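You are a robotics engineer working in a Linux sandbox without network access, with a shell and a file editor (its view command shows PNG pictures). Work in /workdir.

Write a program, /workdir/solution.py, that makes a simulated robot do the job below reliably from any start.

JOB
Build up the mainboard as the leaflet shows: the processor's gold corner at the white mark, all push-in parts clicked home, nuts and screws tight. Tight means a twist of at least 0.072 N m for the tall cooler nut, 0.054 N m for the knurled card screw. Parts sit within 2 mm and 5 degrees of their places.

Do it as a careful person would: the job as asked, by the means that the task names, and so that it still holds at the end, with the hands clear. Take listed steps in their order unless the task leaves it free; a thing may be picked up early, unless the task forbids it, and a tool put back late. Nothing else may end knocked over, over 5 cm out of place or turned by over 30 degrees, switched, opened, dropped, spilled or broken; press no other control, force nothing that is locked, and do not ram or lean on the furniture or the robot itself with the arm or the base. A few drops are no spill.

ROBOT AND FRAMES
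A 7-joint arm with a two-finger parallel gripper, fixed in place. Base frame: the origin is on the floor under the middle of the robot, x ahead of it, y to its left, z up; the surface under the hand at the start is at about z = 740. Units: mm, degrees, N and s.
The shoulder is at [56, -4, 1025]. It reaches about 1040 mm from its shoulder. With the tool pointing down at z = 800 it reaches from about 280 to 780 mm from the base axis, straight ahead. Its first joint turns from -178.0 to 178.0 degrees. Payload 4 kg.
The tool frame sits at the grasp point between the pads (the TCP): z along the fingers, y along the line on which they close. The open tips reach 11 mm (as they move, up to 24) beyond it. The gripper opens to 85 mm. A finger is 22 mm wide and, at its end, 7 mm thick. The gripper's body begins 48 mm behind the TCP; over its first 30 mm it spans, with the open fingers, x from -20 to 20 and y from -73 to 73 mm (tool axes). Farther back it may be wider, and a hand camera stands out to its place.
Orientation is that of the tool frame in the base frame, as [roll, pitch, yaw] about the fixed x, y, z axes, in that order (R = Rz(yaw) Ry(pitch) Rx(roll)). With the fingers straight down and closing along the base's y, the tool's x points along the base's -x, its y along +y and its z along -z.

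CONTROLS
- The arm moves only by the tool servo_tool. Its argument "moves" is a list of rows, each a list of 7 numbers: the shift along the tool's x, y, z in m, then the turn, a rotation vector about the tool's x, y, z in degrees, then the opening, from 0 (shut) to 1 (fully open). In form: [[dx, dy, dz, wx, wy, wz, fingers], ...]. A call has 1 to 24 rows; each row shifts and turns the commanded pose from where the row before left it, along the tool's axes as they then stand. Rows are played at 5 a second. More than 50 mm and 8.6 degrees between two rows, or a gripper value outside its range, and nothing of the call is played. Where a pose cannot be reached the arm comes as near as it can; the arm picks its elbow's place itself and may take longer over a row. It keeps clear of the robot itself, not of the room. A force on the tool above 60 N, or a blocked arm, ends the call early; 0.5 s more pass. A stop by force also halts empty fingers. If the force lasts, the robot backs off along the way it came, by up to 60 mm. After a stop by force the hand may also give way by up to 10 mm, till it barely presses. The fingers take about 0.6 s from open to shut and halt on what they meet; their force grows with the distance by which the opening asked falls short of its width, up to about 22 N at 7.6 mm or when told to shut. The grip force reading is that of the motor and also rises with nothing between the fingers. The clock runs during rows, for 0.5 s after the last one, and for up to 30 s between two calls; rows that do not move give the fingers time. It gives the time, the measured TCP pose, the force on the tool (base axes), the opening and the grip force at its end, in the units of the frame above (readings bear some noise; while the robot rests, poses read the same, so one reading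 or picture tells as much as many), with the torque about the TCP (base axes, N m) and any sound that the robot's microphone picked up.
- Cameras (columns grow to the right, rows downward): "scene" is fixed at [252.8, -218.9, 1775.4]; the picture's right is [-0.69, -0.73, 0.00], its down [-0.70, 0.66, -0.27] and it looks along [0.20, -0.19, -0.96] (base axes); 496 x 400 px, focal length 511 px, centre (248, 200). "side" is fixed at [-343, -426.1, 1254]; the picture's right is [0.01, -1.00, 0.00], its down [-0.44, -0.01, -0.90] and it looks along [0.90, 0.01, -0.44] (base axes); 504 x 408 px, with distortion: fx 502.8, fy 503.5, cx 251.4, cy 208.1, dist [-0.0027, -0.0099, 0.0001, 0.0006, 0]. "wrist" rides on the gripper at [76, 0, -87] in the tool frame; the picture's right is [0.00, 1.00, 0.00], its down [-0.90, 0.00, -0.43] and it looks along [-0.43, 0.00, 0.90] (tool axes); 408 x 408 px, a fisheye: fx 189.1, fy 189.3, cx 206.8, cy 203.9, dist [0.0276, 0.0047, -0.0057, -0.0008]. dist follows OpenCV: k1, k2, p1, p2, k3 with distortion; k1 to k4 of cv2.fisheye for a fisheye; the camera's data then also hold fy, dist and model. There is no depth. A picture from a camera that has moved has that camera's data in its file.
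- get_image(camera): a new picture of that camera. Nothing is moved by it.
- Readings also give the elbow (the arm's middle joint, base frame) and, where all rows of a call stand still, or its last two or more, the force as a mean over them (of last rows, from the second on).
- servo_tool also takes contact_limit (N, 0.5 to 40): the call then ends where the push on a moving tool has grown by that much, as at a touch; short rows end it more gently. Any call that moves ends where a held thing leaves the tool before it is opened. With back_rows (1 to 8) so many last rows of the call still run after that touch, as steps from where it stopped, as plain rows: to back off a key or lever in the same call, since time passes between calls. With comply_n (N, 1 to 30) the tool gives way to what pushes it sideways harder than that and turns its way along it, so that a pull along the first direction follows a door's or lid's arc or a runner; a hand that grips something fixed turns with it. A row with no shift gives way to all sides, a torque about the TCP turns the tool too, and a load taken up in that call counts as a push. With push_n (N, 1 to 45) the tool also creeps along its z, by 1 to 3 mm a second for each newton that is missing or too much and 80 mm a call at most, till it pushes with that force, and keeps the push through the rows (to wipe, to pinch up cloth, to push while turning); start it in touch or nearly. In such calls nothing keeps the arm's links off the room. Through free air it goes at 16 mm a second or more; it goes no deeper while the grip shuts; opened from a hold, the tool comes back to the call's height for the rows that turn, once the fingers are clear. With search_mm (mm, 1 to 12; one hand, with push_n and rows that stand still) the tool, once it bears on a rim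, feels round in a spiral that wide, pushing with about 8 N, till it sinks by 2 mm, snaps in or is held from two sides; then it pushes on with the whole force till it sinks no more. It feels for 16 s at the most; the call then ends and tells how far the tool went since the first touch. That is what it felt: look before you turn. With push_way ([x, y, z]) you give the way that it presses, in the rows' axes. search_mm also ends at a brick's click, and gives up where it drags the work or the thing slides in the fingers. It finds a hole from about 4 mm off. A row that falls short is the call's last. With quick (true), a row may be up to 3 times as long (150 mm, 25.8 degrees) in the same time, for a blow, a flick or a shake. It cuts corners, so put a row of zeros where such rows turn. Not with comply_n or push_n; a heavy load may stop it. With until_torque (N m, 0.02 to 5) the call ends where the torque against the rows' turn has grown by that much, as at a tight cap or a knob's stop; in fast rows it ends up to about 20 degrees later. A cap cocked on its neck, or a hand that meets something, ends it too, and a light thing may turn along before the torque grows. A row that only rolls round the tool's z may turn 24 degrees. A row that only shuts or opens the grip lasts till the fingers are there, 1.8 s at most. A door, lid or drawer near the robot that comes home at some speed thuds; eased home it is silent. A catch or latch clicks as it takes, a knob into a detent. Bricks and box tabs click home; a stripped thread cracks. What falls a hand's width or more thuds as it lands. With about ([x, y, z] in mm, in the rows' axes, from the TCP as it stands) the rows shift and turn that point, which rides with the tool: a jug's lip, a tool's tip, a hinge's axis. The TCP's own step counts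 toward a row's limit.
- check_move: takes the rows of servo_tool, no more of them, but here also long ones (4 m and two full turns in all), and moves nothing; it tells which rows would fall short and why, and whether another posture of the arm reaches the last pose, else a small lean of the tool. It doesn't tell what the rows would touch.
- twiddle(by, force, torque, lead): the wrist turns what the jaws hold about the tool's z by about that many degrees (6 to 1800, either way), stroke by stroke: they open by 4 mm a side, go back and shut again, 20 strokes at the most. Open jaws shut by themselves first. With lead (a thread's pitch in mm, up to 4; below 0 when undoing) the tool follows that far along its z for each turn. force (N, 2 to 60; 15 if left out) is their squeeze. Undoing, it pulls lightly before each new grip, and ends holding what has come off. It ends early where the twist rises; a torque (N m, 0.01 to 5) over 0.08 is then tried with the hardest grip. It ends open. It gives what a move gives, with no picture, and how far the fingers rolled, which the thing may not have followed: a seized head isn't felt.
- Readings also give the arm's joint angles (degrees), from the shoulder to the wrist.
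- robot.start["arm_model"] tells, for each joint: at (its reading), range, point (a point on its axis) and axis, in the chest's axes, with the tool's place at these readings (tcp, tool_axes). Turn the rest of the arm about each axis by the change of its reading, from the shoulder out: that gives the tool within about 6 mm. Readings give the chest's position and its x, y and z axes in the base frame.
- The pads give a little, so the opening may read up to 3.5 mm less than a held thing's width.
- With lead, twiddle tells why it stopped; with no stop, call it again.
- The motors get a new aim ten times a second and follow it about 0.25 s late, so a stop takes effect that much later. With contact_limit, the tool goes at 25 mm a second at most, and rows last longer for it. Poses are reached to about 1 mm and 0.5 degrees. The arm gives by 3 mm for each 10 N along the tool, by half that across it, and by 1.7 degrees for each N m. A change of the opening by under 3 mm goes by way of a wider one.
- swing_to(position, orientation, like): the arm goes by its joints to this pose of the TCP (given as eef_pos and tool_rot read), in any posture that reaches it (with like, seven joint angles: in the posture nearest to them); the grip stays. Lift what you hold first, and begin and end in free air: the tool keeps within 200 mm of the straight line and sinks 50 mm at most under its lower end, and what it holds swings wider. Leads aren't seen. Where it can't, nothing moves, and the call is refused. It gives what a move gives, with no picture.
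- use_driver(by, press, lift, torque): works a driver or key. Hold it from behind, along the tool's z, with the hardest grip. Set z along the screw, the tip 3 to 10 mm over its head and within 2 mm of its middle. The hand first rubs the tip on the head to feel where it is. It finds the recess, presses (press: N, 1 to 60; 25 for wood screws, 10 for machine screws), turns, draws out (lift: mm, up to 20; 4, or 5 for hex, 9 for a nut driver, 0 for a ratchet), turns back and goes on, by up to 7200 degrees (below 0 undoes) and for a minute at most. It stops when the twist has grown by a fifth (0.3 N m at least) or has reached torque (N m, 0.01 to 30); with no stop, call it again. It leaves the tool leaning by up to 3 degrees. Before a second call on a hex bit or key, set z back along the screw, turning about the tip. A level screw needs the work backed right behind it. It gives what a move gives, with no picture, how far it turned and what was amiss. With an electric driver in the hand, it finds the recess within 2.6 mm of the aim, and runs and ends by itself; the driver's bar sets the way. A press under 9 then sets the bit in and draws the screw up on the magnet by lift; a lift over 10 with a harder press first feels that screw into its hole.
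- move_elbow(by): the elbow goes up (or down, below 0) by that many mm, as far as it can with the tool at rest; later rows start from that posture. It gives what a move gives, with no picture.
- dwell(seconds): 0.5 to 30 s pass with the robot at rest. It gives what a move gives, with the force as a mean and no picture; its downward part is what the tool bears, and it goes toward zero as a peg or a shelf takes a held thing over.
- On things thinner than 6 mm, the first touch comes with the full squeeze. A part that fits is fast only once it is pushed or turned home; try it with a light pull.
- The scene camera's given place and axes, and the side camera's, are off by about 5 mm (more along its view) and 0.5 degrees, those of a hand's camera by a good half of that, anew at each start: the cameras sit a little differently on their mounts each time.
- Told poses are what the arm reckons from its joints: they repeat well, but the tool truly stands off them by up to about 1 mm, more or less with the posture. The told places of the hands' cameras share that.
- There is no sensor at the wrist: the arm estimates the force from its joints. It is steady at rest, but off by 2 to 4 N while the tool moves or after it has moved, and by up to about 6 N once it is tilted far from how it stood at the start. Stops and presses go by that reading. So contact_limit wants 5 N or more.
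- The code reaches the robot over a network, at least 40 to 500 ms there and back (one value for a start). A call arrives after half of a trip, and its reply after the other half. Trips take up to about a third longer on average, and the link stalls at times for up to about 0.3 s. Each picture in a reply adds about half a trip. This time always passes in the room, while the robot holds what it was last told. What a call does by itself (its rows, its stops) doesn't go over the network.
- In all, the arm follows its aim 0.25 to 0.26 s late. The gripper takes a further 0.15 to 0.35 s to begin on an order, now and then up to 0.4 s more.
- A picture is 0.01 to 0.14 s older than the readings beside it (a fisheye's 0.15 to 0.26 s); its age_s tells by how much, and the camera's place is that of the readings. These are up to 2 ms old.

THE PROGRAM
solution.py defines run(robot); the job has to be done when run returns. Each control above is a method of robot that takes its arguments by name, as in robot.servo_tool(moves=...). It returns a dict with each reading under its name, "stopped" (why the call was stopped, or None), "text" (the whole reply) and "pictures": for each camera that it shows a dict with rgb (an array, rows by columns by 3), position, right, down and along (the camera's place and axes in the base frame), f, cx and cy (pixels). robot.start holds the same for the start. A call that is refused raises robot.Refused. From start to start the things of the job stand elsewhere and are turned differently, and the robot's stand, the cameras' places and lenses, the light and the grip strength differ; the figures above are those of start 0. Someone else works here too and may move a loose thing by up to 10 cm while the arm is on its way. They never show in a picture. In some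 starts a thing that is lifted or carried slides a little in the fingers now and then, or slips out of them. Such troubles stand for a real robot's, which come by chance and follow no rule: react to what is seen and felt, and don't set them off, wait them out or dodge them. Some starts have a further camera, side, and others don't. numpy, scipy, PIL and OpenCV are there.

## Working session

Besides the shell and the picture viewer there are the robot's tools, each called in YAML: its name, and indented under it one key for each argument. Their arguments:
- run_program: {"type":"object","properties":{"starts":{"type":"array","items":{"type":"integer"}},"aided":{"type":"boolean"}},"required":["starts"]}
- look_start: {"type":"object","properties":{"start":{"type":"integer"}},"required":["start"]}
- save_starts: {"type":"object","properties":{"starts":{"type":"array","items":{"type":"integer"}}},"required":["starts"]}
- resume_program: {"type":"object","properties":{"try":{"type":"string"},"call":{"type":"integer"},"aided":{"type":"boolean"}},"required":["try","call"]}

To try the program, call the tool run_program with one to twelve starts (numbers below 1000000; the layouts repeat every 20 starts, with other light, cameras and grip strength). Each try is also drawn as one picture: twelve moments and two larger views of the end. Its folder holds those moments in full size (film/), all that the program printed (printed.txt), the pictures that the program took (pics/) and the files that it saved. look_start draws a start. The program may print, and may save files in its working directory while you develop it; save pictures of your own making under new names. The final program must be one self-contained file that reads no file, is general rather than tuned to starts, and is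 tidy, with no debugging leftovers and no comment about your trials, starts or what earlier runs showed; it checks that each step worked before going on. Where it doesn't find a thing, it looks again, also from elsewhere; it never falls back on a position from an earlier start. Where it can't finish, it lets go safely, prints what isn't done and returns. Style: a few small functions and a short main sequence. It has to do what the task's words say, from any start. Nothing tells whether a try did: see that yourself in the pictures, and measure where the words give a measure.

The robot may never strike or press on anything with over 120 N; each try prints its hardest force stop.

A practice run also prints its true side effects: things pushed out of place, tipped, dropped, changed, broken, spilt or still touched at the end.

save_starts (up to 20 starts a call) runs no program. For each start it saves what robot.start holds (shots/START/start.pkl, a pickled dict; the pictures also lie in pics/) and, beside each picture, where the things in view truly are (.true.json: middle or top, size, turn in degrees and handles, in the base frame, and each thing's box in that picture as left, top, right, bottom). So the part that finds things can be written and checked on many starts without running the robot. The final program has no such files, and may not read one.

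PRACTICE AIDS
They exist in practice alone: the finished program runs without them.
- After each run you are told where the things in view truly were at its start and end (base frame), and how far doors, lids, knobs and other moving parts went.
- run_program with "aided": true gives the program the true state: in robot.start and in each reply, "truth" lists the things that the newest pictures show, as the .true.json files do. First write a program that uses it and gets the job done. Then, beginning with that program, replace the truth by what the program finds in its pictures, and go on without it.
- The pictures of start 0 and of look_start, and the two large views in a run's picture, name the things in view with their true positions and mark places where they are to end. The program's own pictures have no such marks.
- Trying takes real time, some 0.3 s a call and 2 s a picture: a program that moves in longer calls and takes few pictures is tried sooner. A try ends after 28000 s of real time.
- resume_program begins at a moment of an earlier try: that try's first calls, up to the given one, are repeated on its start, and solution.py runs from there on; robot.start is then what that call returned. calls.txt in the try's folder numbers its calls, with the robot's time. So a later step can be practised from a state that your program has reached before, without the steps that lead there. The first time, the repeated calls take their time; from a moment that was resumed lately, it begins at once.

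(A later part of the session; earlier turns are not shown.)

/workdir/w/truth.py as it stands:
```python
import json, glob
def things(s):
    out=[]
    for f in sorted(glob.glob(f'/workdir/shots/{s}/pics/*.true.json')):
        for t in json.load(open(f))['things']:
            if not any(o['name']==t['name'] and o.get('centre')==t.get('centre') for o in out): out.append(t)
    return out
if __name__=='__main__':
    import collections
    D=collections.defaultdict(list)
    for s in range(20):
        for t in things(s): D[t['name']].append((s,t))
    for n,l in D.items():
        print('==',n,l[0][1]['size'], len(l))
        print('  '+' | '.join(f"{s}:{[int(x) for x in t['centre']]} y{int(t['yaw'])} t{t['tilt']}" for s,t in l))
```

```bash
cd /workdir; cat src/d_arm.py src/e_world.py src/f_find.py
```

```text
# ---------------------------------------------------------------- the arm

UPPER_ARM, FOREARM, WRIST = 420.8, 314.3, 309.5
OPEN, CAMERA = 85, np.array([76, 0, -87])


def pointing_down(yaw):
    """The tool straight down, with the camera on the side that `yaw` points to."""
    return spin(Z, yaw + 180) @ spin(Y, 180)


class Arm:
    """Keeps the pose that the arm was last told and what it last read."""

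    def __init__(self, robot):
        self.robot, self.opening, self.heard = robot, OPEN, ''
        self.shoulder = np.add(robot.start['chest position'], robot.start['arm_model']['point'][0] * (X + Y))
        self.read(robot.start)
        self.aim = self.tcp

    def read(self, reply):
        self.reply, self.width, self.force = reply, reply['grip_width'], np.array(reply['ft_force'])
        self.heard += reply['text']
        self.tcp = pose(reply['eef_pos'])
        self.tcp[:3, :3] = Rotation.from_euler('xyz', reply['tool_rot'], degrees=True).as_matrix()

    def posture(self, tool):
        """The joint angles for a tool pose with the elbow up, and how awkward they are: infinite out of reach."""
        wrist = tool[:3, 3] - WRIST * tool[:3, 2] - self.shoulder
        reach = norm(wrist)
        if not 290 < reach < UPPER_ARM + FOREARM - 4 or wrist[2] < 0 and norm(wrist[:2]) < 300:
            return None, np.inf
        elbow = np.arccos((reach ** 2 - UPPER_ARM ** 2 - FOREARM ** 2) / (2 * UPPER_ARM * FOREARM))
        lean = np.arccos(wrist[2] / reach) - np.arcsin(FOREARM * np.sin(elbow) / reach)
        swing, lean, elbow = np.degrees([np.arctan2(wrist[1], wrist[0]), lean, elbow])
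        rest = (spin(Z, swing) @ spin(Y, lean + elbow))[:3, :3].T @ tool[:3, :3] * (-1, -1, 1)
        roll, bend, twist = np.degrees([np.arctan2(rest[1, 2], rest[0, 2]), np.arccos(rest[2, 2].clip(-1, 1)),
                                        np.arctan2(rest[2, 1], -rest[2, 0])])
        if abs(roll) > 125:
            roll, bend, twist = roll - 180 * np.sign(roll), -bend, twist - 180 * np.sign(twist)
        if abs(bend) > 110 or abs(twist) > 160:
            return None, np.inf
        strain = max(abs(twist) - 100, 0) / 30 + max(25 - abs(bend), 0) / 10 + max(abs(bend) - 95, 0) / 10 + max(reach - 715, 0) / 14
        return np.array([swing, lean, 0, elbow, -roll, bend, -twist]), strain

    def eased(self, tool, limit):
        """The pose, leant outward by up to `limit` degrees where the arm is at full stretch, and how awkward it is."""
        if norm(tool[:3, 3] - WRIST * tool[:3, 2] - self.shoulder) < 718:
            return tool, self.posture(tool)[1]
        axis = unit(np.cross(tool[:3, 3] - self.shoulder, Z))
        leant = [nudged(tool, 0, axis * angle) for angle in range(limit + 1)]
        costs = [self.posture(option)[1] + angle for angle, option in enumerate(leant)]
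        return leant[np.argmin(costs)], min(costs)

    def tool_at(self, angles):
        tool = pose(self.shoulder)
        for roll, bend, length in zip(angles[0:6:2] * (1, -1, -1), angles[1:6:2], (UPPER_ARM, FOREARM, WRIST)):
            tool = tool @ spin(Z, roll) @ spin(Y, bend) @ pose(length * Z)
        return tool @ spin(Z, 180 - angles[6])

    def play(self, rows, **options):
        for first in range(0, len(rows), 24):
            self.read(self.robot.servo_tool(moves=rows[first:first + 24], **options))
            if self.reply['stopped']:
                break

    def glide(self, *targets, step=45, **options):
        """Straight moves through the targets; tells whether the last was reached."""
        rows = []
        for target in targets:
            shift, turn = target[:3, 3] - self.aim[:3, 3], turn_of(inv(self.aim) @ target)
            count = int(max(norm(shift) / step, norm(turn) / 8)) + 1
            for n in range(count):
                axes = (self.aim @ pose(turn=turn * n / count))[:3, :3]
                rows.append([*map(float, shift @ axes / count / 1000), *map(float, turn / count), float(self.opening / OPEN)])
            self.aim = target
        self.play(rows, **options)
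        arrived = not self.reply['stopped'] and norm((self.tcp - self.aim)[:3, 3]) < 6
        if not arrived:
            self.aim = self.tcp
        return arrived

    def swing(self, target):
        """A move by the joints, which also sets the elbow up again."""
        angles = Rotation.from_matrix(target[:3, :3]).as_euler('xyz', degrees=True)
        self.read(self.robot.swing_to(position=target[:3, 3].tolist(), orientation=angles.tolist(),
                                      like=self.posture(target)[0].tolist()))
        self.aim = target

    def grip(self, opening):
        self.opening = min(max(opening, 0), OPEN)
        self.play([[0, 0, 0, 0, 0, 0, float(self.opening / OPEN)]] * 3)

    def settle(self):
        self.read(self.robot.dwell(seconds=0.5))
        self.aim = self.tcp

    def correct(self):
        """Takes out what the arm still lacks of its aim."""
        target = self.aim
        self.settle()
        return self.glide(target)

    def hand(self):
        return Thing('hand', hand(round(self.width)), self.tcp)

    def within_reach(self, tool):
        """The pose itself, or the nearest one toward or away from the robot that the arm reaches with ease."""
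        outward = unit((tool[:3, 3] - WRIST * tool[:3, 2] - self.shoulder) * (X + Y))
        options = [pose(outward * shift) @ tool for shift in sorted(range(-400, 200, 10), key=abs)]
        return min(options, key=lambda option: 60 * self.posture(option)[1] + norm((option - tool)[:3, 3]))


# ---------------------------------------------------------------- the work place

class World:
    """The arm, and what is known about the things round it."""

    def __init__(self, robot):
        self.arm, self.lens = Arm(robot), Lens(robot.start['pictures']['wrist'])
        self.mount, self.gain, self.level, self.held = np.eye(4), np.ones(3), 740, None
        self.board, self.table, self.leaflet = Thing('board', BOARD), Thing('table', None), Thing('leaflet', LEAFLET)
        self.furniture = {kind.name: Thing(kind.name, kind.shape, None, kind) for kind in FURNITURE}
        self.parts = [Thing(kind.name, kind.shape, None, kind, 'loose') for kind in PARTS for _ in kind.seats]
        self.things = [self.board, self.table, self.leaflet, Thing('floor', FLOOR, np.eye(4)), *self.furniture.values(), *self.parts]

    def others(self, *apart):
        return [thing for thing in self.things if thing.pose is not None and thing not in apart]

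    def carried(self, tool):
        """The hand at a tool pose, and what it holds."""
        load = [self.held[0].at(tool @ self.held[1])] if self.held else []
        return [self.arm.hand().at(tool), *load]

    def room(self, tools):
        """How far the hand and what it holds stay from everything else at these tool poses."""
        obstacles = Obstacles(self.others(self.held and self.held[0]))
        return min(obstacles.room(thing) for tool in tools for thing in self.carried(tool))

    def raised(self, tool, height):
        """The pose lifted till all that the arm carries is that high above the table."""
        lowest = min(carry(thing.pose, thing.shape.hull)[:, 2].min() for thing in self.carried(tool))
        return self.arm.within_reach(pose(max(self.level + height - lowest, 0) * Z) @ tool)

    def travel(self, target):
        """Up, across and down to the target, no higher than it takes to clear everything."""
        arm = self.arm
        for height in range(70, 300, 25):
            start, end = self.raised(arm.aim, height), self.raised(target, height)
            path = between(start, end, 16)
            postures = [arm.posture(tool)[0] for tool in path]
            straight = (all(angles is not None for angles in postures) and abs(np.diff(postures, axis=0)).max() < 20
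                        and abs(postures[0] - arm.reply['joint angles']).max() < 25)
            if not straight:
                first = arm.reply['joint angles'] if postures[0] is None else postures[0]
                path = [arm.tool_at(angles) for angles in np.linspace(first, postures[-1], 16)]
            if self.room(path) > 18:
                break
        if straight:
            arrived = arm.glide(start, end, target)
        else:
            arm.glide(start)
            arm.swing(end)
            arrived = not arm.reply['stopped'] and arm.glide(target)
        if not arrived:
            raise Trouble('the arm did not get where it was sent')

    def snap(self):
        self.arm.settle()
        picture = self.arm.robot.get_image(camera='wrist')['pictures']['wrist']
        return View(picture, self.arm.hand(), self.lens, self.mount, self.gain)

    def look(self, point, yaw, distance, tilt=0):
        """A picture of a point from that far above it, the camera facing `yaw` from the fingers."""
        tool = pointing_down(yaw) @ spin(Y, tilt)
        tool[:3, 3] = point - tool[:3, :3] @ (CAMERA + distance * Z)
        while self.room([self.arm.within_reach(tool)]) < 20:
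            tool[2, 3] += 15
        self.travel(self.arm.within_reach(tool))
        return self.snap()

    def bearing(self, point):
        return np.degrees(np.arctan2(*(point - self.arm.shoulder)[1::-1]))

    def look_closely(self, thing):
        point = thing.centre()
        return [self.look(point, self.bearing(point) + turn, 135 + thing.shape.radius / 2, -20) for turn in (-75, 75)]

    def spots(self, middle, radius, count=30000):
        """Random spots just above the table, round a point."""
        spots = np.c_[rng.uniform(-radius, radius, (count, 2)) + middle[:2], self.level + rng.uniform(5, 35, count)]
        return spots[norm(spots[:, :2] - middle[:2], axis=1) < radius]


def guess_gain(rgb):
    """A first white balance, from all that has the hue of the table."""
    rgb = rgb.reshape(-1, 3).astype(float)
    wood = (rgb[:, 0] > 100) & (rgb[:, 0] > 1.1 * rgb[:, 1]) & (rgb[:, 0] > 1.45 * rgb[:, 2])
    return PAINTS['wood'][1] / np.median(rgb[wood], axis=0) * 1.1 if wood.sum() > 500 else np.ones(3)


def find_board(world):
    """Looks for the board where the first picture suggests it, and then all round the robot."""
    arm, board = world.arm, world.board
    picture = arm.reply['pictures']['wrist']
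    world.gain = guess_gain(picture['rgb'])
    view = View(picture, arm.hand(), world.lens, world.mount, world.gain)
    spots = world.spots(arm.shoulder, 900)
    hint = np.median(Finder(BOARD, [view], []).guesses(spots, [np.eye(4)])[:, :3, 3], axis=0)
    for yaw in world.bearing(hint) + np.array([0, -45, 45, -90, 90]):
        view = world.look(carry(spin(Z, yaw), (540, 0, world.level)) + arm.shoulder * (X + Y), yaw, 420)
        world.gain = guess_gain(view.rgb)
        view.correct(world.mount, world.gain)
        finder = Finder(BOARD, [view], [])
        board.pose = finder.climb(finder.guesses(spots, [pose(world.level * Z)]), (30, 30, 0, 0, 0, 15))[0]
        if fit(board, [view], [], (10, 10, 5, 0.5, 0.5, 3)) > 0.22 and finder.rate(board.pose[None])[1][0] > 5000:
            return view
    raise Trouble('the board was not found')


def survey(world):
    """Pictures of the whole work place, and of the board from all sides."""
    def look(x, y, turn, distance, tilt=0):
        return world.look(carry(world.board.pose, (x, y, 0)), yaw_of(world.board.pose) + 90 + turn, distance, tilt)
    views = [look(0, -10, -90, 230, -20), look(0, -10, 90, 230, -20)]
    views += [look(x, -130, 0, 280) for x in (310, 110, -110, -310)]
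    return views + [look(x, 120, 0, 280, 10) for x in (-310, -110, 110, 310)]


def calibrate(world, views):
    """Finds the camera's true place on the hand and the board's pose, from the board's edges and the finger pads."""
    board, drift = world.board, np.zeros(12)
    board.pose = pose((*board.pose[:2, 3], world.level), Z * yaw_of(board.pose))
    stiffness = np.diag(1 / np.square([4, 4, 4, 0.5, 0.5, 0.5, 10, 10, 1, 0.01, 0.01, 3]))
    for n, reach in enumerate((8, 5, 2.5, 1.5, 1.5)):
        edges, slopes, centre = [], [], board.centre()
        for view in views:
            found = [find_edges(view, board, [view.hand], reach), find_edges(view, Thing('pads', PADS, view.hand.pose), [], reach)]
            for seen, on_board in zip(found[:1 + (n > 2)], (1, 0)):
                edges.append(seen)
                slopes.append(np.c_[-seen.slopes(view.eye) @ np.kron(np.eye(2), view.pose[:3, :3]), on_board * seen.slopes(centre)])
        change = solve(edges, slopes, stiffness, drift, reach)[0]
        drift += change
        world.mount = world.mount @ pose(change[:3], change[3:6])
        board.pose = pose(centre + change[6:9], change[9:]) @ pose(-centre) @ board.pose
        for view in views:
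            view.correct(world.mount, world.gain)
    world.level = board.pose[2, 3]


def measure_table(world, views):
    """The table reaches as far as wood is seen; the leaflet stands where the wood ends behind the board."""
    steps = np.arange(-600, 600, 4)
    grid = np.dstack([*np.meshgrid(steps, steps), np.zeros((len(steps),) * 2)])
    votes = []
    for view in views:
        where = view.lens.index(view.project(carry(world.board.pose, grid)))
        shown = view.render([world.board])[0][where] > 5000
        votes.append(shown * np.sign(paint_odds()[view.code[where], list(PAINTS).index('wood')] - 1))
    wood = np.sign(np.sum(votes, axis=0))
    xs, ys = (steps[count > 0.4 * count.max()] for count in ((wood > 0).sum(0), (wood > 0).sum(1)))
    world.table.shape, world.table.pose = Shape(box('wood', xs[0], xs[-1], ys[0], 600, -25, 0), step=20), world.board.pose
    fit(world.table, views, world.others(world.table), (10, 10, 0.1, 0.01, 0.01, 0.3), (8, 4, 2))
    lines = []
    for yaw in np.arange(-40, 41, 1.5):
        along, behind = np.moveaxis(carry(spin(Z, -yaw), grid[90:211, 90:211])[..., :2], 2, 0)
        stencil = (abs(along) < 210) * (abs(behind) < 25) * -np.sign(behind)
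        match = cv2.filter2D(wood, -1, stencil) * (grid[..., 1] > 160)
        lines.append((match.max(), yaw, match.argmax()))
    _, yaw, place = max(lines)
    world.leaflet.pose = world.board.pose @ pose(grid.reshape(-1, 3)[place], yaw * Z) @ spin(X, -28.4)
    fit(world.leaflet, views, world.others(world.leaflet), (20, 10, 0.1, 0.05, 0.05, 3), (12, 6, 3))


# ---------------------------------------------------------------- finding the things

SEARCH_ORDER = [('graphics card',), ('network card',), ('processor sink',), ('fan',), ('regulator sink',), ('chipset sink',),
                ('memory card',), ('processor',), ('nut', 'screw', 'beeper', 'coin cell')]


def resting(shape, turn, level):
    """The shape turned that way, with its lowest point at that level."""
    return pose((level - carry(pose(turn=turn), shape.hull)[:, 2].min()) * Z, turn)


def homes(world, kind):
    name, places = kind.homes
    return [world.furniture[name].pose @ pose(place) for place in places]


def refit(thing, views, others, reaches=(5, 2.5, 1.5)):
    """Fits a thing that rests on something; a flat one stays flat."""
    tilt = 4 if 'card' in thing.name or abs(thing.pose[2, 2]) < 0.999 else 0.3
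    rise = 0.2 if not thing.kind.seats else 3 if len(views) > 1 else 0.6
    return fit(thing, views, others, (3, 3, rise, tilt, tilt, 4), reaches)


def candidates(world, thing, finder):
    """The few poses of a thing that suit the colours best."""
    shape, kind, table = thing.shape, thing.kind, world.table
    spots = carry(table.pose, rng.uniform((*table.shape.low[0, :2], 2), (480, 330, 45), (60000, 3)))
    stride, tilt = 2 + shape.radius / 6, 20 * ('card' in thing.name)
    rise = 30 if tilt else 12 * bool(kind.seats)
    freedom = np.array([stride, stride, rise / 4, tilt, tilt, np.degrees(stride / shape.radius)])
    guesses = finder.guesses(spots, [resting(shape, turn, world.level) for turn in kind.stances], rise)
    if shape.rod.all():
        return list(finder.climb(guesses, freedom, keep=12))
    poses, middle = list(finder.climb(guesses, freedom)), pose(shape.middle[0])
    poses += [best @ middle @ turn @ inv(middle) for best in poses[:2] for turn in CUBE_TURNS if tilt or turn[2, 2] > 0.9]
    return list(finder.climb(np.array(poses), freedom / 3, 5))


def rated_poses(world, things, views, others):
    """Poses for things of one kind, each with a mark for how well it suits colours and edges and could rest there."""
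    finder, obstacles, rated = Finder(things[0].shape, views, others), Obstacles(others), []
    at_home, known = homes(world, things[0].kind), [thing.pose for thing in things if thing.pose is not None]
    for frame in at_home + known + candidates(world, things[0], finder):
        tried = things[0].at(frame)
        agreement = refit(tried, sorted(views, key=lambda view: norm(view.eye - tried.centre()))[:4], others, (3, 1.5))
        gain, cover = finder.rate(tried.pose[None])
        odds = 1 / (1 + (obstacles.room(tried, enough=0) / 4) ** 2) * (1 - 0.2 * (tried.pose[2, 2] < 0.9))
        if any(norm((tried.pose - home)[:3, 2:]) < 2 for home in at_home):
            odds = 1.5
        rated.append((agreement ** 2 * odds * max(gain[0] + 0.5 * cover[0], 0.01 * cover[0]), tried))
    return rated


def search(world, things, views):
    """Shares the best poses out among things that look alike, no two at one place."""
    others, rated = world.others(*things), []
    for name in dict.fromkeys(thing.name for thing in things):
        rated += rated_poses(world, [thing for thing in things if thing.name == name], views, others)
    rated.sort(key=lambda entry: -entry[0])
    marks, poses = np.full((len(things), len(rated)), -1e3), {}
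    for mark, tried in reversed(rated):
        place = next(n for n, (_, best) in enumerate(rated) if norm(best.centre() - tried.centre()) < 11)
        for n in np.flatnonzero([thing.kind is tried.kind for thing in things]):
            marks[n, place], poses[n, place] = np.sqrt(mark), tried.pose
    for n, place in zip(*linear_sum_assignment(marks, maximize=True)):
        things[n].pose = poses.get((n, place))


def seen_closely(thing, views):
    centre = thing.centre()
    return sum(norm(view.eye - centre) < 170 + thing.shape.radius and view.render([])[0][view.lens.index(view.project(centre))] > 0
               for view in views) > 1


def take_stock(world, views):
    """Finds all that is not yet on the board, and looks closely at what is small or may lie askew."""
    for thing in world.furniture.values():
        search(world, [thing], views)
        if (thing.pose[:3, 0] @ world.board.pose[:3, 0]) < 0 and thing.kind.repeat == 180:
            thing.pose = thing.pose @ spin(Z, 180)
    for kind in PARTS:
        for part, home in zip([part for part in world.parts if part.kind is kind], homes(world, kind)):
            if part.state == 'home':
                part.pose = home
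    groups = [[part for part in world.parts if part.name in names and part.state == 'loose'] for names in SEARCH_ORDER]
    for group in filter(None, groups):
        search(world, group, views)
    for group in groups:
        for _ in range(4):
            doubtful = [part for part in group if part.pose is not None and not seen_closely(part, views)]
            if not doubtful or 'sink' in group[0].name or group[0].name == 'fan':
                break
            for part in doubtful:
                views = views + ([] if seen_closely(part, views) else world.look_closely(part))
            search(world, group, views)


def fins_lie_across(sink, view):
    steps = np.linspace(-14, 14, 57)
    top = carry(sink.pose, np.dstack([*np.meshgrid(steps, steps), np.full((57, 57), sink.shape.high[0, 2])]))
    grey = sample(view.image, view.project(top)).sum(2)
    return np.diff(grey.mean(1)).std() > np.diff(grey.mean(0)).std()


def confirm(world, part, views):
    """Fits the part where it is thought to be, also as to which way round it lies; tells whether it is there."""
    others = world.others(part)
    agreement, finder = refit(part, views, others, (8, 4, 2, 1.5)), Finder(part.shape, views, others)
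    if part.name == 'chipset sink' and fins_lie_across(part, views[0]):
        part.pose = part.pose @ spin(Z, 90)
    gain, cover = finder.rate(part.pose[None])
    return agreement > 0.25 and gain[0] > -0.5 * cover[0]
```

```bash
cd /workdir; cat src/g_plan.py src/h_act.py w/dev_spy.py w/dev_x1.py w/pl.py w/sv.py w/rv.py w/build.py w/ed.py
```

```text
# ---------------------------------------------------------------- choosing grasps

@dataclass
class Access:
    """How the hand gets at a part that rests at `frame`.

    It comes along `way`, opened to `opening`, and leaves with the part through the tool poses `out` and then upward."""
    frame: np.ndarray
    grasp: Grasp
    tool: np.ndarray
    opening: float
    way: np.ndarray
    cost: float
    blockers: list
    seat: bool
    out: tuple = ()


class Planner:
    """Finds grasps that suit both where a part is and where it is to go."""

    def __init__(self, world, part, fixed=()):
        self.world, self.part = world, part
        self.obstacles = Obstacles(world.others(part))
        self.movable = np.array([thing.state not in ('', 'seated') and thing not in fixed for thing in self.obstacles.owner])
        touching = self.obstacles.gaps(part, enough=2)
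        self.leeway = np.where(touching > -3, touching - 1, -np.inf)

    def rising(self, thing):
        return self.obstacles.gaps(thing, 150 * Z, 6)

    def access(self, frame, grasp, budget=np.inf, seat=False, trapped=False):
        """The best access with this grasp, if there is one that costs less than the budget."""
        arm, part, best = self.world.arm, self.part.at(frame), None
        tool, strain = arm.eased(frame @ grasp.tool, 0 if seat else 7)
        closed = Thing('hand', hand(round(grasp.width)), tool)
        if strain >= budget or self.obstacles.gaps(closed, enough=1)[~self.movable].min() < -0.3:
            return None
        hit = self.rising(part) < (np.minimum(self.leeway, 0) - 0.5 if frame is self.part.pose else 0.5)
        leaving = self.obstacles.gaps(closed, enough=6) if trapped else self.rising(closed)
        ways = [tool[:3, 2] * 35] + [-35 * Z] * int(-0.999 < tool[2, 2] < -0.5)
        for way, play in itertools.product(ways, (6, 3)):
            opened = Thing('hand', hand(round(min(grasp.width + 2 * play, OPEN))), tool)
            ends = sum(arm.posture(pose(shift) @ tool)[1] for shift in (-way, 20 * Z))
            cost = strain + ends / 6 + (play < 6) + (way is not ways[0]) * 0.3
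            if cost >= budget or Obstacles([part]).room(opened, -way, 2) < 1:
                continue
            gaps = np.min([leaving, self.obstacles.gaps(opened, -way, 6), self.rising(opened.at(pose(-way) @ tool))], axis=0)
            blocked = self.movable & (hit | (gaps < 1))
            blockers, room = list(dict.fromkeys(self.obstacles.owner[blocked])), gaps[~blocked].min()
            cost += 2 / (max(room, 0) + 0.5) + 12 * len(blockers)
            if room > -0.3 and cost < budget:
                best, budget = Access(frame, grasp, tool, grasp.width + 2 * play, way, cost, blockers, seat), cost
        return best

    def best(self, pairs, budget=np.inf, seat=False):
        """Of pairs of a pose and (cost, grasp), the cheapest access and its whole cost."""
        found = None
        for frame, (cost, grasp) in pairs:
            access = cost < budget and self.access(frame, grasp, budget - cost, seat)
            if access:
                found, budget = access, cost + access.cost
        return found, budget

    def escape(self, pick):
        """Grows a random tree of moves till one lets the part rise; gives the tool poses that lead there."""
        closed = Thing('hand', hand(round(pick.grasp.width)), pick.tool)
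        limits = [(self.part, self.leeway), (closed, self.obstacles.gaps(closed, enough=2) - 0.5)]

        def free(frame, way):
            change = frame @ inv(pick.frame)
            return self.world.arm.posture(change @ pick.tool)[1] < 4 and all(
                (self.obstacles.gaps(thing.at(change @ thing.pose), way, 2) >= limit).all() for thing, limit in limits)

        marks, middle = self.part.shape.marks, pose(self.part.shape.centre)
        paths, places = [[pick.frame]], [carry(pick.frame, marks)]
        for _ in range(900):
            aim = nudged(pick.frame @ middle, rng.normal((0, 0, 20), (40, 40, 20)), rng.normal(0, 15, 3)) @ inv(middle)
            distances = norm(np.array(places) - carry(aim, marks), axis=2).max(1)
            path = paths[distances.argmin()]
            steps = between(path[-1], aim, int(distances.min() / 2) + 2)[1:16]
            steps = list(itertools.takewhile(lambda frame: free(frame, 0 * Z), steps))
            if steps:
                paths.append(path + steps[-1:])
                places.append(carry(steps[-1], marks))
                if free(steps[-1], 150 * Z):
                    return [frame @ inv(pick.frame) @ pick.tool for frame in paths[-1][1:]]
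        return None

    def picks(self):
        """The accesses to the part where it lies, the best first."""
        part, picks, budget = self.part, [], np.inf
        trapped = (self.rising(part) < np.minimum(self.leeway, 0) - 0.5)[~self.movable].any()
        for grasp in sorted(part.kind.grasps, key=lambda grasp: grasp.cost):
            pick = grasp.cost < budget and self.access(part.pose, grasp, budget - grasp.cost, trapped=trapped)
            if pick:
                picks.append(pick)
                budget = min(budget, grasp.cost + pick.cost + 6)
        picks.sort(key=lambda pick: pick.grasp.cost + pick.cost)
        if not trapped:
            return picks
        for pick in picks[:8]:
            pick.out = self.escape(pick)
            if pick.out:
                return [pick]
        return []

    def rests(self, count):
        """Places to put the part down: on the table, with an edge over the table's rim, or in the tray's wide holes."""
        world, kind, shape = self.world, self.part.kind, self.part.shape
        left, front = world.table.shape.low[0, :2]
        if kind.name == 'screw':
            yield from (world.furniture['tray'].pose @ pose((x, y, 10), turn * Z)
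                        for x, y, _ in PART['nut'].homes[1] for turn in range(0, 360, 20))
        for _ in range(count):
            turn = kind.stances[rng.integers(len(kind.stances) - ('card' in kind.name))]
            frame, place = resting(shape, turn, 0), rng.uniform((left, front), (500, 200))
            if shape.half[0].min() < 1 and rng.random() < 0.8:
                frame = spin(Z, 90 * rng.integers(4) - yaw_of(frame)) @ frame
                frame[:2, 3] = place[0], front - min(15, 0.45 * shape.radius) - carry(frame, shape.corners[0])[:, 1].min()
            else:
                frame = spin(Z, rng.uniform(0, 360)) @ frame
                frame[:2, 3] += np.maximum(place, np.add((left, front), 30 + shape.radius)) - carry(frame, shape.centre)[:2]
            spots = carry(frame, shape.hull)
            if spots[:, 0].min() > left + 5 and abs(spots[:, 0]).min() > 160:
                yield world.table.pose @ frame

    def best_rest(self, firsts, lasts):
        """A rest that one of the first grasps reaches and, if possible, one of the last grasps can fetch the part from."""
        part, found, budget = self.part, None, np.inf
        above = Obstacles([thing for thing in self.world.others(part) if thing is not self.world.table])
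        for rest in self.rests(1500):
            room = above.room(part.at(rest), enough=50) if rest[2, 3] < self.world.level + 8 or not part.kind.twist else 50
            cost = norm(carry(rest, part.shape.centre) - part.centre()) / 150 + (50 - room) / 20
            if room > 8 and cost < budget:
                onward, more = self.best(((rest, last) for last in lasts), min(budget - cost, 10))
                cost += more if onward else 30 - 8 * rest[2, 2]
                put, more = self.best(((rest, first) for first in firsts), min(budget - cost, firsts[0][0] + 11))
                if put and not put.blockers:
                    found, budget = put, cost + more
        return found

    def plan(self, seats):
        """An access where the part is and one where it goes next: a seat if one grasp serves both, or else a rest."""
        kind, picks = self.part.kind, {pick.grasp: pick for pick in self.picks()}
        if not picks:
            raise Trouble(f'no way to grasp the {kind.name}')
        firsts = [(grasp.cost + pick.cost, grasp) for grasp, pick in picks.items()]
        lasts = sorted(((grasp.cost, grasp) for grasp in kind.grasps if grasp.tool[2, 2] < (-0.999 if kind.twist else -0.6)),
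                       key=lambda last: last[0])
        goals = [seat @ pose(kind.drop * Z, turn * Z) for seat in seats for turn in np.arange(0, 360, kind.repeat)]
        final = {grasp for _, grasp in lasts}
        put = self.best(((goal, first) for first in firsts if first[1] in final for goal in goals), seat=True)[0]
        if not put:
            lasts = [last for last in lasts[:50] if not goals or any(self.access(goal, last[1], 20, True) for goal in goals)]
            put = self.best_rest(firsts[:30], lasts)
        if not put:
            raise Trouble(f'no place to put the {kind.name} down')
        return picks[put.grasp], put


# ---------------------------------------------------------------- moving the parts

class Missing(Trouble):
    """A part is not where it was thought to be."""


def gap_between(shape, first, second):
    return norm(carry(first, shape.marks) - carry(second, shape.marks), axis=1).max()


def bed_down(world, part):
    """Sets a part that lies on the table exactly onto it, and a round one's x axis level."""
    frame = part.pose
    if part.shape.rod.all():
        frame = frame @ spin(Z, np.degrees(np.arctan2(-frame[2, 0], frame[2, 1])))
    height = carry(frame, part.shape.hull)[:, 2].min() - world.level
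    part.pose = pose(-height * Z * (height < 1.2)) @ frame


def pick_up(world, part, pick):
    """Grasps and lifts the part; declines if a last look shows that it lies otherwise than planned."""
    arm = world.arm
    arm.opening = pick.opening
    world.travel(arm.within_reach(pose(30 * Z - pick.way) @ pick.tool))
    if not confirm(world, part, [world.snap()]):
        raise Missing(f'the {part.name} is not where it was')
    if gap_between(part.shape, part.pose, pick.frame) > 3:
        return False
    tool = part.pose @ inv(pick.frame) @ pick.tool
    arm.glide(pose(-pick.way) @ tool)
    arm.correct()
    arrived = arm.glide(tool, contact_limit=9) and arm.correct()
    if arrived:
        arm.grip(0)
    if not arrived or not -4.5 < arm.width - pick.grasp.width < 3 or arm.width < 0.3:
        let_go(world, pick)
        part.state = 'loose'
        raise Missing(f'the hand missed the {part.name}')
    off = inv(arm.tcp) @ part.pose @ pick.grasp.tool
    world.held, part.state = (part, pose(off[:3, 3] * (X + Z), turn_of(off) * Y) @ inv(pick.grasp.tool)), 'loose'
    for leg in (*pick.legs, 20 * Z):
        arm.glide(pose(leg) @ arm.aim, contact_limit=20)
    return True


def let_go(world, access):
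    arm = world.arm
    arm.grip(access.opening)
    world.held = None
    arm.glide(pose(-access.way) @ arm.aim)


def look_at_held(world, anchor=None):
    """Measures how the part sits in the fingers; tells by how much the anchor, seen from here, is off its place."""
    (part, in_hand), view = world.held, world.snap()
    part.pose, others = world.arm.tcp @ in_hand, world.others(part)
    if world.arm.width < 0.3 or fit(part, [view], others, (2, 0.4, 2, 1, 5, 1), (8, 4, 2, 1.5), world.arm.tcp[:3, :3]) < 0.2:
        raise Missing(f'the {part.name} is no longer in the hand')
    world.held = part, inv(world.arm.tcp) @ part.pose
    if anchor is None:
        return np.eye(4)
    seen = anchor.at(anchor.pose)
    fit(seen, [view], world.others(anchor), (1, 1, 0.3, 0.05, 0.05, 0.3), (2.5, 1.5))
    return seen.pose @ inv(anchor.pose)


def bring_over(world, goal, height, anchor):
    """Carries the part to that height over its goal and gives the tool pose that puts it there."""
    arm = world.arm
    world.travel(world.raised(goal @ inv(world.held[1]), 100))
    look_at_held(world)
    arm.glide(pose((height + 8) * Z) @ goal @ inv(world.held[1]))
    tool = look_at_held(world, anchor) @ goal @ inv(world.held[1])
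    arm.glide(pose(height * Z) @ tool)
    arm.correct()
    return tool


def set_down(world, part, put):
    arm, tray = world.arm, world.furniture['tray']
    tool = bring_over(world, put.frame, 8, tray if part.kind.twist and put.frame[2, 3] > world.level + 8 else None)
    arm.glide(pose(0.3 * Z) @ tool, contact_limit=6)
    part.pose = arm.tcp @ world.held[1]
    let_go(world, put)
    if not confirm(world, part, world.look_closely(part)):
        raise Missing(f'the {part.name} did not stay where it was put')


def move(world, part, seats, chain=()):
    """Moves the part into one of the seats, by way of rests where needed; with no seats, just out of the way."""
    for _ in range(8):
        bed_down(world, part)
        pick, put = Planner(world, part, chain).plan(seats)
        if pick.blockers or put.blockers:
            move(world, (pick.blockers + put.blockers)[0], [], (*chain, part))
        elif pick_up(world, part, pick):
            if put.seat:
                return install(world, part, put)
            set_down(world, part, put)
            if not seats:
                return
    raise Trouble(f'the {part.name} could not be brought to its place')


import pickle,time,traceback
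LOG=open('log.txt','w'); EVENTS=[]
np.set_printoptions(precision=1,suppress=True,linewidth=200)
def log(*a): print(*a,file=LOG,flush=True)
class Spy:
    def __init__(s,robot): s.robot=robot; s.start=robot.start; s.Refused=robot.Refused; s.last=robot.start; s.shots=[]; s.n=0; s.world=None
    def __getattr__(s,name):
        def call(**k):
            r=getattr(s.robot,name)(**k); s.n+=1
            if name=='get_image':
                s.shots.append(({a:(cv2.imencode('.png',b)[1] if a=='rgb' else b) for a,b in r['pictures']['wrist'].items()},{k:v for k,v in s.last.items() if k not in('pictures','arm_model','truth')},r.get('truth')))
                log(f'   #{s.n} picture {len(s.shots)-1}')
            else:
                s.last=r; w=s.world; p=np.array(r['eef_pos'])
                if w and w.board.pose is not None: p=carry(inv(w.board.pose),p)
                t=' | '.join(l for l in r['text'].split('\n') if l.split(':')[0] not in('clock','eef_pos','tool_rot','ft_force','torque','grip_width','gripper_force','joint angles','elbow','chest position','chest axes'))
                log(f"   #{s.n} t{r['clock']:.0f} {name} {len(k.get('moves',[]))}",{a:b for a,b in k.items() if a not in('moves','position','orientation','like','seconds')} or '',p,'F',np.array(r['ft_force']),'w',r['grip_width'],'j3 %.0f'%r['joint angles'][2],t[:400])
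            return r
        return call
def watch(name,after):
    f=globals()[name]
    def g(*a,**k):
        b=[x.pose for x in a if isinstance(x,Thing)]
        r=f(*a,**k); after(r,b,*a); return r
    globals()[name]=g
SPY=None
def snapshot(tag,part,n=1):
    w=SPY.world; EVENTS.append(dict(tag=tag,name=part.name,pose=part.pose,shots=list(range(len(SPY.shots)-n,len(SPY.shots))),things=[(t.name,t.pose,t.state) for t in w.things]))
def _conf(r,b,world,part,views):
    q=fit(part.at(part.pose),views,world.others(part),(.01,)*6,(1.5,)); g,c=Finder(part.shape,views,world.others(part)).rate(part.pose[None])
    log(f'confirm {part.name} {r} q{q:.2f} gain{g[0]/(c[0]+1e-9):.2f} moved',world.board.pose[:3,:3].T@(part.centre()-part.at(b[0]).centre()),turn_of(part.pose@inv(b[0]))); snapshot('confirm',part,len(views))
watch('confirm',_conf)
_lah=look_at_held
def look_at_held(world,anchor=None):
    part,before=world.held
    try: r=_lah(world,anchor)
    finally: snapshot('held',part)
    d=world.held[1]@inv(before); c=part.centre()
    log(f'held {part.name} slid',carry(world.held[1],part.shape.centre)-carry(before,part.shape.centre),turn_of(d),'anchor',world.board.pose[:3,:3].T@(carry(r,c)-c)); return r
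_plan=Planner.plan
def plan(self,seats):
    t0=time.process_time(); pick,put=_plan(self,seats); B=inv(self.world.board.pose)
    log(f'PLAN {self.part.name}',carry(B,self.part.centre()),'up',self.part.pose[2,:3].round(2).tolist(),'->','seat' if put.seat else carry(B@put.frame,self.part.shape.centre),f'cost {pick.grasp.cost:.1f}+{pick.cost:.1f}+{put.cost:.1f} w{pick.grasp.width:.1f} z',(B@pick.tool)[:3,2].round(2).tolist(),'legs',len(pick.legs),[b.name for b in pick.blockers+put.blockers],f'cpu {time.process_time()-t0:.0f}')
    return pick,put
Planner.plan=plan
def dump():
    w=SPY.world
    pickle.dump(dict(shots=SPY.shots,events=EVENTS,mount=w.mount,gain=w.gain,table=(w.table.shape.low,w.table.shape.high) if w.table.shape else None,things=[(t.name,t.pose,t.state) for t in w.things],start={k:v for k,v in SPY.start.items()}),open('rec.pkl','wb'))
def install(world,part,put):
    arm=world.arm; kind=part.kind
    tool=bring_over(world,put.frame,kind.depth+3,world.board)
    h=lambda:(arm.tcp-tool)[2,3]+kind.drop
    if kind.drop: arm.glide(tool,contact_limit=6)
    else:
        arm.glide(pose(-6*Z)@tool,contact_limit=6); log('touch at %.1f'%h())
        still=[[0,0,0,0,0,0,0]]*5; down=(arm.tcp[:3,:3].T@-Z).tolist()
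        for f in ((5,10) if kind.twist else (5,10,16,24)):
            arm.play(still,push_n=f,push_way=down); log('push',f,'at %.1f'%h())
        arm.aim=arm.tcp
    if kind.twist:
        for k in range(3):
            arm.read(world.arm.robot.twiddle(by=720,force=15,torque=kind.twist*1.3,lead=1.0)); log('twiddled at %.1f'%h())
        arm.aim=arm.tcp
    part.pose=put.frame@pose(-kind.drop*Z); part.state='seated'
    let_go(world,put)
    def measure():
        seen=part.at(part.pose); V=world.look_closely(part); q=fit(seen,V,world.others(part),(3,3,3,3,3,4)); b=world.board.at(world.board.pose); fit(b,V,world.others(world.board),(1,1,1,.1,.1,.2),(2.5,1.5))
        L=inv(b.pose)@seen.pose; log('MEASURED',part.name,L[:3,3],turn_of(inv(part.pose)@seen.pose),'q%.2f'%q); snapshot('seated',seen,2)
    measure()
    if not kind.twist:
        top=carry(part.pose,{'network card':(-59,0,64.5),'graphics card':(-75,0,64.5)}.get(part.name,(0,0,part.shape.high[0 if part.name!='processor' else 1,2])))
        arm.opening=0; t=pointing_down(yaw_of(world.board.pose)+(0 if 'card' in part.name and part.name[0]!='m' else 90)); t[:3,3]=top+tip(0)*Z
        world.travel(pose(8*Z)@t); arm.correct(); arm.glide(pose(-5*Z)@t,contact_limit=6); log('finger touch %.1f'%(arm.tcp-t)[2,3])
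        for f in (8,15,25,35,45):
            arm.heard=''; arm.play([[0]*7]*5,push_n=f); log('finger push',f,'at %.1f'%(arm.tcp-t)[2,3])
            if 'click' in arm.heard: break
        arm.aim=arm.tcp; arm.glide(pose(40*Z)@t); measure()
def run(robot):
    global SPY
    robot=SPY=Spy(robot); world=SPY.world=World(robot)
    try:
        views=[find_board(world)]+survey(world); calibrate(world,views[1:]); measure_table(world,views)
        world.gain=white_balance(views,[world.board,world.table])
        for v in views: v.correct(world.mount,world.gain)
        for p in world.parts:
            if p.name in('processor','coin cell','memory card'): p.state='home'
        take_stock(world,views); snapshot('stock',world.board,len(SPY.shots)); log('cpu',time.process_time())
        for kind in PARTS:
            for part,(x,y,z,yaw) in zip([p for p in world.parts if p.kind is kind],kind.seats):
                try: move(world,part,[world.board.pose@pose((x,y,z),yaw*Z)])
                except Trouble as e:
                    log('TROUBLE',e); print(e)
                    if world.held: raise
    except Exception: print(traceback.format_exc()[-700:])
    log('cpu',time.process_time()); dump()
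from sv import *
from multiprocessing import Pool
def mkworld(n):
    w,V=calsv(n); R=refs(n)
    for t in [*w.furniture.values(),*w.parts]:
        r=next(r for r in R if r.name==t.name); R.remove(r); t.pose=r.pose
        if t.shape.rod.all(): t.pose=t.pose@spin(Z,np.degrees(np.arctan2(-t.pose[2,0],t.pose[2,1])))
    for k in ('memory card','processor','coin cell'):
        for t,h in zip([t for t in w.parts if t.name==k],homes(w,PART[k])): t.pose=h; t.state='home'
    return w
def sim(w,part,seats,log,chain=()):
    for k in range(4):
        bed_down(w,part); t0=time.time(); pick,put=Planner(w,part,chain).plan(seats); dt=time.time()-t0
        bl=pick.blockers+put.blockers
        if bl:
            log.append(f'[{part.name[:4]} blocked by {bl[0].name[:4]}]'); sim(w,bl[0],[],log,(*chain,part)); continue
        seat=put.seat; part.pose=put.frame; c=pick.cost+put.cost+pick.grasp.cost
        if not seat or c>7 or dt>5:
            log.append(f"{part.name[:4]}{'>seat' if seat else '>%d,%d'%tuple(carry(inv(w.board.pose),part.centre())[:2])} c{pick.cost:.0f}+{put.cost:.0f}+{pick.grasp.cost:.0f}"+(f' t{dt:.0f}' if dt>2 else '')+(' slide' if pick.out else ''))
        part.state='seated' if seat else 'loose'
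        if seat or not seats: return
    raise Trouble('loop '+part.name)
def why(w,part,frame=None,seat=False):
    import collections
    pl=Planner(w,part); C=collections.Counter(); frame=part.pose if frame is None else frame; O=pl.obstacles
    def worst(g): g=np.where(pl.movable,9,g); k=g.argmin(); return O.owner[k].name+str(k-list(O.owner).index(O.owner[k])),g[k]
    for g in part.kind.grasps:
        tool=w.arm.eased(frame@g.tool,7)[0]
        if tool[2,2]>.2: continue
        closed=Thing('',hand(round(g.width)),tool); op=Thing('',hand(round(min(g.width+6,85))),tool)
        if w.arm.posture(tool)[0] is None: r='reach'
        elif worst(O.gaps(closed))[1]<-.3: r='closed '+worst(O.gaps(closed))[0]
        elif pl.access(frame,g,seat=seat): r='OK'
        elif pl.access(frame,g,trapped=True): r='trapped'
        elif Obstacles([part.at(frame)]).room(op,-40*tool[:3,2])<1: r='self'
        elif worst(O.gaps(op,-40*tool[:3,2]))[1]<-.3: r='open '+worst(O.gaps(op,-40*tool[:3,2]))[0]
        else: r='other'
        C[r]+=1
    return dict(C)
def go(n):
    w=mkworld(n); log=[]; t0=time.time()
    for kind in PARTS:
        for part,(x,y,z,yaw) in zip([p for p in w.parts if p.kind is kind],kind.seats):
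            seat=w.board.pose@P(x,y,z,yaw)
            try: sim(w,part,[seat],log)
            except Trouble as e: log.append('!!!'+str(e)+str(part.pose[2,:3].round(1))+str({k:v for k,v in why(w,part).items() if k[:2]!='cl' or 'table' in k})); part.pose=seat; part.state='seated'
    return f'{n} ({time.time()-t0:.0f}s): '+'; '.join(log)
if __name__=='__main__':
    with Pool(2) as p:
        for r in p.imap(go,[int(a) for a in sys.argv[1:]] or range(20)): print(r,flush=True)
from lib import *
import os
RUN={n:glob.glob(f'/workdir/runs/0[01][09]_start{ {0:20,6:26}.get(n,n)}/survey.pkl')[0] for n in range(20)}
def tcp_of(r):
    T=pose(r['eef_pos']); T[:3,:3]=Rotation.from_euler('xyz',r['tool_rot'],degrees=True).as_matrix(); return T
def loadsv(n):
    shots,bp=load(RUN[n]); w=World(Fake(n)); w.gain=guess_gain(shots[0][0]['rgb']); w.board.pose=bp
    return w,[View(p,Thing('hand',hand(round(r['grip_width'])),tcp_of(r)),w.lens,w.mount,w.gain) for p,r in shots]
def calsv(n):
    w,V=loadsv(n); w.mount,w.board.pose=load('/workdir/w/cal20.pkl')[n]; w.level=w.board.pose[2,3]; measure_table(w,V[:11])
    w.gain=white_balance(V[3:11],[w.board,w.table])
    for v in V: v.correct(w.mount,w.gain)
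    return w,V
def topdown(w,V,x0=-520,x1=520,y0=-280,y1=330,s=.75,z=0):
    u,v=np.meshgrid(np.arange(x0,x1,1/s),np.arange(y1,y0,-1/s)); Xp=carry(w.board.pose,np.dstack([u,v,0*u+z]))
    A=0;W=1e-30
    for view in V:
        px=view.project(Xp); dep=view.render([])[0][view.lens.index(px)]>1000; d=Xp-view.eye; c=abs(d[...,2])/norm(d,axis=2)
        wt=dep*c**60; A=A+sample(view.image,px)*wt[...,None]; W=W+wt
    return (255*(A/W[...,None]/255).clip(0,1)**.8).astype(np.uint8)
NAMES={'long memory card':'memory card','processor heat sink':'processor sink','small cooler fan':'fan','long regulator heat sink':'regulator sink','square chipset heat sink':'chipset sink','tall cooler nut':'nut','knurled card screw':'screw'}
KIND={k.name:k for k in FURNITURE+PARTS}
def refs(n): return [Thing(k.name,k.shape,p,k) for a,p,q in load('/workdir/w/ref.pkl')[n] for k in [KIND[NAMES.get(a,a)]]]
from lib import *
def tcp_of(r):
    T=pose(r['eef_pos']); T[:3,:3]=Rotation.from_euler('xyz',r['tool_rot'],degrees=True).as_matrix(); return T
class Rec:
    def __init__(s,run):
        s.dir=glob.glob(f'/workdir/runs/*{run}')[-1]; s.d=load(s.dir+'/rec.pkl'); s.E=s.d['events']
        class F: start=s.d['start']
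        s.w=w=World(F); w.mount,w.gain=s.d['mount'],s.d['gain']; lo,hi=s.d['table']; w.table.shape=Shape(('wood',False,lo[0],hi[0]),step=20); s.V={}
    def view(s,i):
        if i not in s.V:
            p,r,_=s.d['shots'][i]; p=dict(p,rgb=cv2.imdecode(p['rgb'],1))
            s.V[i]=View(p,Thing('hand',hand(round(r['grip_width'])),tcp_of(r)),s.w.lens,s.w.mount,s.w.gain)
        return s.V[i]
    def at(s,e):
        w=s.w
        for t,(n,p,st) in zip(w.things,e['things']): t.pose,t.state=p,st
        w.level=w.board.pose[2,3]
        c=[t for t in w.things if t.name==e['name'] and t.pose is not None]; t=min(c,key=lambda t:norm((t.pose-e['pose'])[:3,3])); t.pose=e['pose']
        return w,t,[s.view(i) for i in e['shots']]
    def pick(s,tag=None,name=None): return [e for e in s.E if tag in(None,e['tag']) and (name is None or e['name']==name)]
    def show(s,e,px=300,size=None,dots=True):
        w,t,V=s.at(e)
        return [label(draw(v,[t]*dots,t.centre(),size or 2.2*t.shape.radius+25,px,w.others(t)),f"{e['tag']} {i}") for v,i in zip(V,e['shots'])]
import glob,sys
src=''.join(open(f).read() for f in sorted(glob.glob('/workdir/src/[a-y]_*.py')))
for f in sys.argv[1:]: src+='\n\n'+open(f).read()
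open('/workdir/solution.py','w').write(src.rstrip()+'\n')
def sub(f,a,b):
    f='/workdir/src/'+f if '/' not in f else f
    s=open(f).read(); assert s.count(a)==1,(f,a,s.count(a)); open(f,'w').write(s.replace(a,b))
def cut(f,a,b,new):
    f='/workdir/src/'+f if '/' not in f else f
    s=open(f).read(); i=s.index(a); j=s.index(b,i) if b else len(s); open(f,'w').write(s[:i]+new+s[j:])
```

View /workdir/start0/pics/000_scene.png

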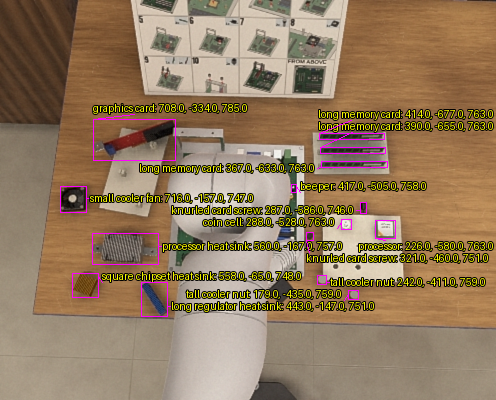

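```bash
cd /workdir; cat w/lib.py; ls runs; ls runs/011_start24; grep -n -i "nut" -A3 runs/011_start25/log.txt | grep -i "twiddle\|push\|touch\|MEASURED" | cut -c1-420 | head -30
```

```text
import glob,pickle,sys,time
for _f in sorted(glob.glob('/workdir/src/[a-y]_*.py')): exec(compile(open(_f).read(),_f,'exec'))
from cam import save
from mos import tile
from truth import things as truth_things
np.set_printoptions(precision=2,suppress=True,linewidth=170)
def load(f): return pickle.load(open(f,'rb'))
def mkview(p):
    t,R=p['tcp']; T=pose(t); T[:3,:3]=R
    return View(p,Thing('hand',hand(round(p['grip'])),T),Lens(p),np.eye(4),(1,1.09,1.23))
def draw(view,things,centre,w,px=400,others=(),hand=True):
    centre=np.asarray(centre,float)
    d=unit(centre-view.eye); up=-view.pose[:3,1]; ex=unit(np.cross(d,up)); ey=np.cross(ex,d)
    u,v=np.meshgrid((np.arange(px)+.5)/px*w-w/2,w/2-(np.arange(px)+.5)/px*w)
    im=sample(view.image,view.project(centre+u[...,None]*ex+v[...,None]*ey))
    im=(255*(im/255).clip(0,1)**.75).astype(np.uint8)
    for t in things:
        e=find_edges(view,t,[o for o in [*things,*others]+[view.hand]*hand if o is not t],1.5)
        r=e.points-view.eye; r=r*(norm(centre-view.eye)/(r@d))[:,None]+view.eye-centre
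        wt=e.match(np.zeros(len(r)),.7)[1] if len(r) else []
        for q,k in zip(r,wt):
            cv2.circle(im,(int((q@ex/w+.5)*px),int((.5-q@ey/w)*px)),1,(0,255,0) if k>.3 else (255,0,255),-1)
    return im
def over(view,things,scale=1):
    im=cv2.resize((255*(view.image/255).clip(0,1)**.75).astype(np.uint8)[:320],None,fx=scale,fy=scale,interpolation=cv2.INTER_CUBIC)
    for t in things:
        e=find_edges(view,t,[o for o in [*things,view.hand] if o is not t],1.5)
        wt=e.match(np.zeros(len(e.points)),.7)[1] if len(e.points) else []
        for q,k in zip(((view.project(e.points)+.5)*scale).astype(int),wt):
            if q[1]<len(im): im[q[1],q[0]]=(0,255,0) if k>.3 else (255,0,255)
    return im
def label(im,t): cv2.putText(im,str(t),(3,14),0,.5,(255,255,0)); return im
def near(V,Xp,n=4):
    o=[(norm(Xp-v.eye),i) for i,v in enumerate(V) if norm(v.project(np.array(Xp,float))-[206,204])<175 and (v.project(np.array(Xp,float))[1]<220 or abs(v.project(np.array(Xp,float))[0]-200)<45 and v.project(np.array(Xp,float))[1]<290)]
    return [V[i] for _,i in sorted(o)[:n]]
def fitdims(thing,views,others,sig=3,reaches=(5,3,2,1.5),show=True,hand=True):
    """frees every solid's bounds; pose stays"""
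    sh=thing.shape; names=list(PAINTS); M=len(sh.low); lo,hi=sh.low.copy(),sh.high.copy(); drift=np.zeros(6*M)
    for reach in reaches:
        s=Shape(*[(names[p],r,l,h) for p,r,l,h in zip(sh.paint,sh.rod,lo,hi)],step=sh.step); t=Thing('',s,thing.pose)
        E=[find_edges(v,t,[*others]+[v.hand]*hand,reach) for v in views]; SL=[]
        for e in E:
            f=((carry(inv(t.pose),e.points)-s.low[e.solid])/(2*s.half[e.solid])); g=e.slope@t.pose[:3,:3]
            J=np.zeros((len(f),M,6)); J[np.arange(len(f)),e.solid]=np.c_[g*(1-f),g*f]; SL.append(J.reshape(len(f),6*M))
        K=np.eye(6*M)/sig**2
        for m in range(M):
            if s.half[m,2]<.2:
                a=np.zeros(6*M);a[6*m+2]=1;a[6*m+5]=-1;K+=np.outer(a,a)*1e4
            if s.rod[m]:
                a=np.zeros(6*M);a[6*m+np.array([0,3,1,4])]=[-1,1,1,-1];K+=np.outer(a,a)*1e4
        c,w=solve(E,SL,K,drift,reach); drift+=c; c=c.reshape(M,6); lo+=c[:,:3]; hi+=c[:,3:]; hi=np.maximum(hi,lo+.05)
    A=np.vstack(SL); sd=np.sqrt(np.diag(inv(A.T*w@A/.49+K))).reshape(M,6)
    if show:
        print(thing.name,'q',w.mean().round(2))
        for m in range(M):
            f=lambda v,k:('%.1f'%v)+('?' if sd[m,k]>.3 else '')
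            print(' ',m,names[sh.paint[m]],'rod' if sh.rod[m] else '', ' | '.join(f(lo[m,k],k)+' '+f(hi[m,k],k+3) for k in range(3)))
    return Thing(thing.name,Shape(*[(names[p],r,l,h) for p,r,l,h in zip(sh.paint,sh.rod,lo,hi)],step=sh.step),thing.pose)
def P(x,y,z,yaw): return pose((x,y,z),(0,0,yaw))
class Fake:
    def __init__(s,n): s.start=load(f'/workdir/shots/{n}/start.pkl')
002_start1
003_start0
004_start0
005_start0
006_start0
007_start0
008_start0
008_start6
009_start1
009_start10
009_start2
009_start3
009_start4
009_start5
009_start7
009_start8
009_start9
010_start11
010_start12
010_start13
010_start14
010_start15
010_start16
010_start17
010_start18
010_start19
010_start20
010_start26
011_start24
011_start25
calls.txt
film
film.png
log.txt
pics
printed.txt
rec.pkl
solution.py
```

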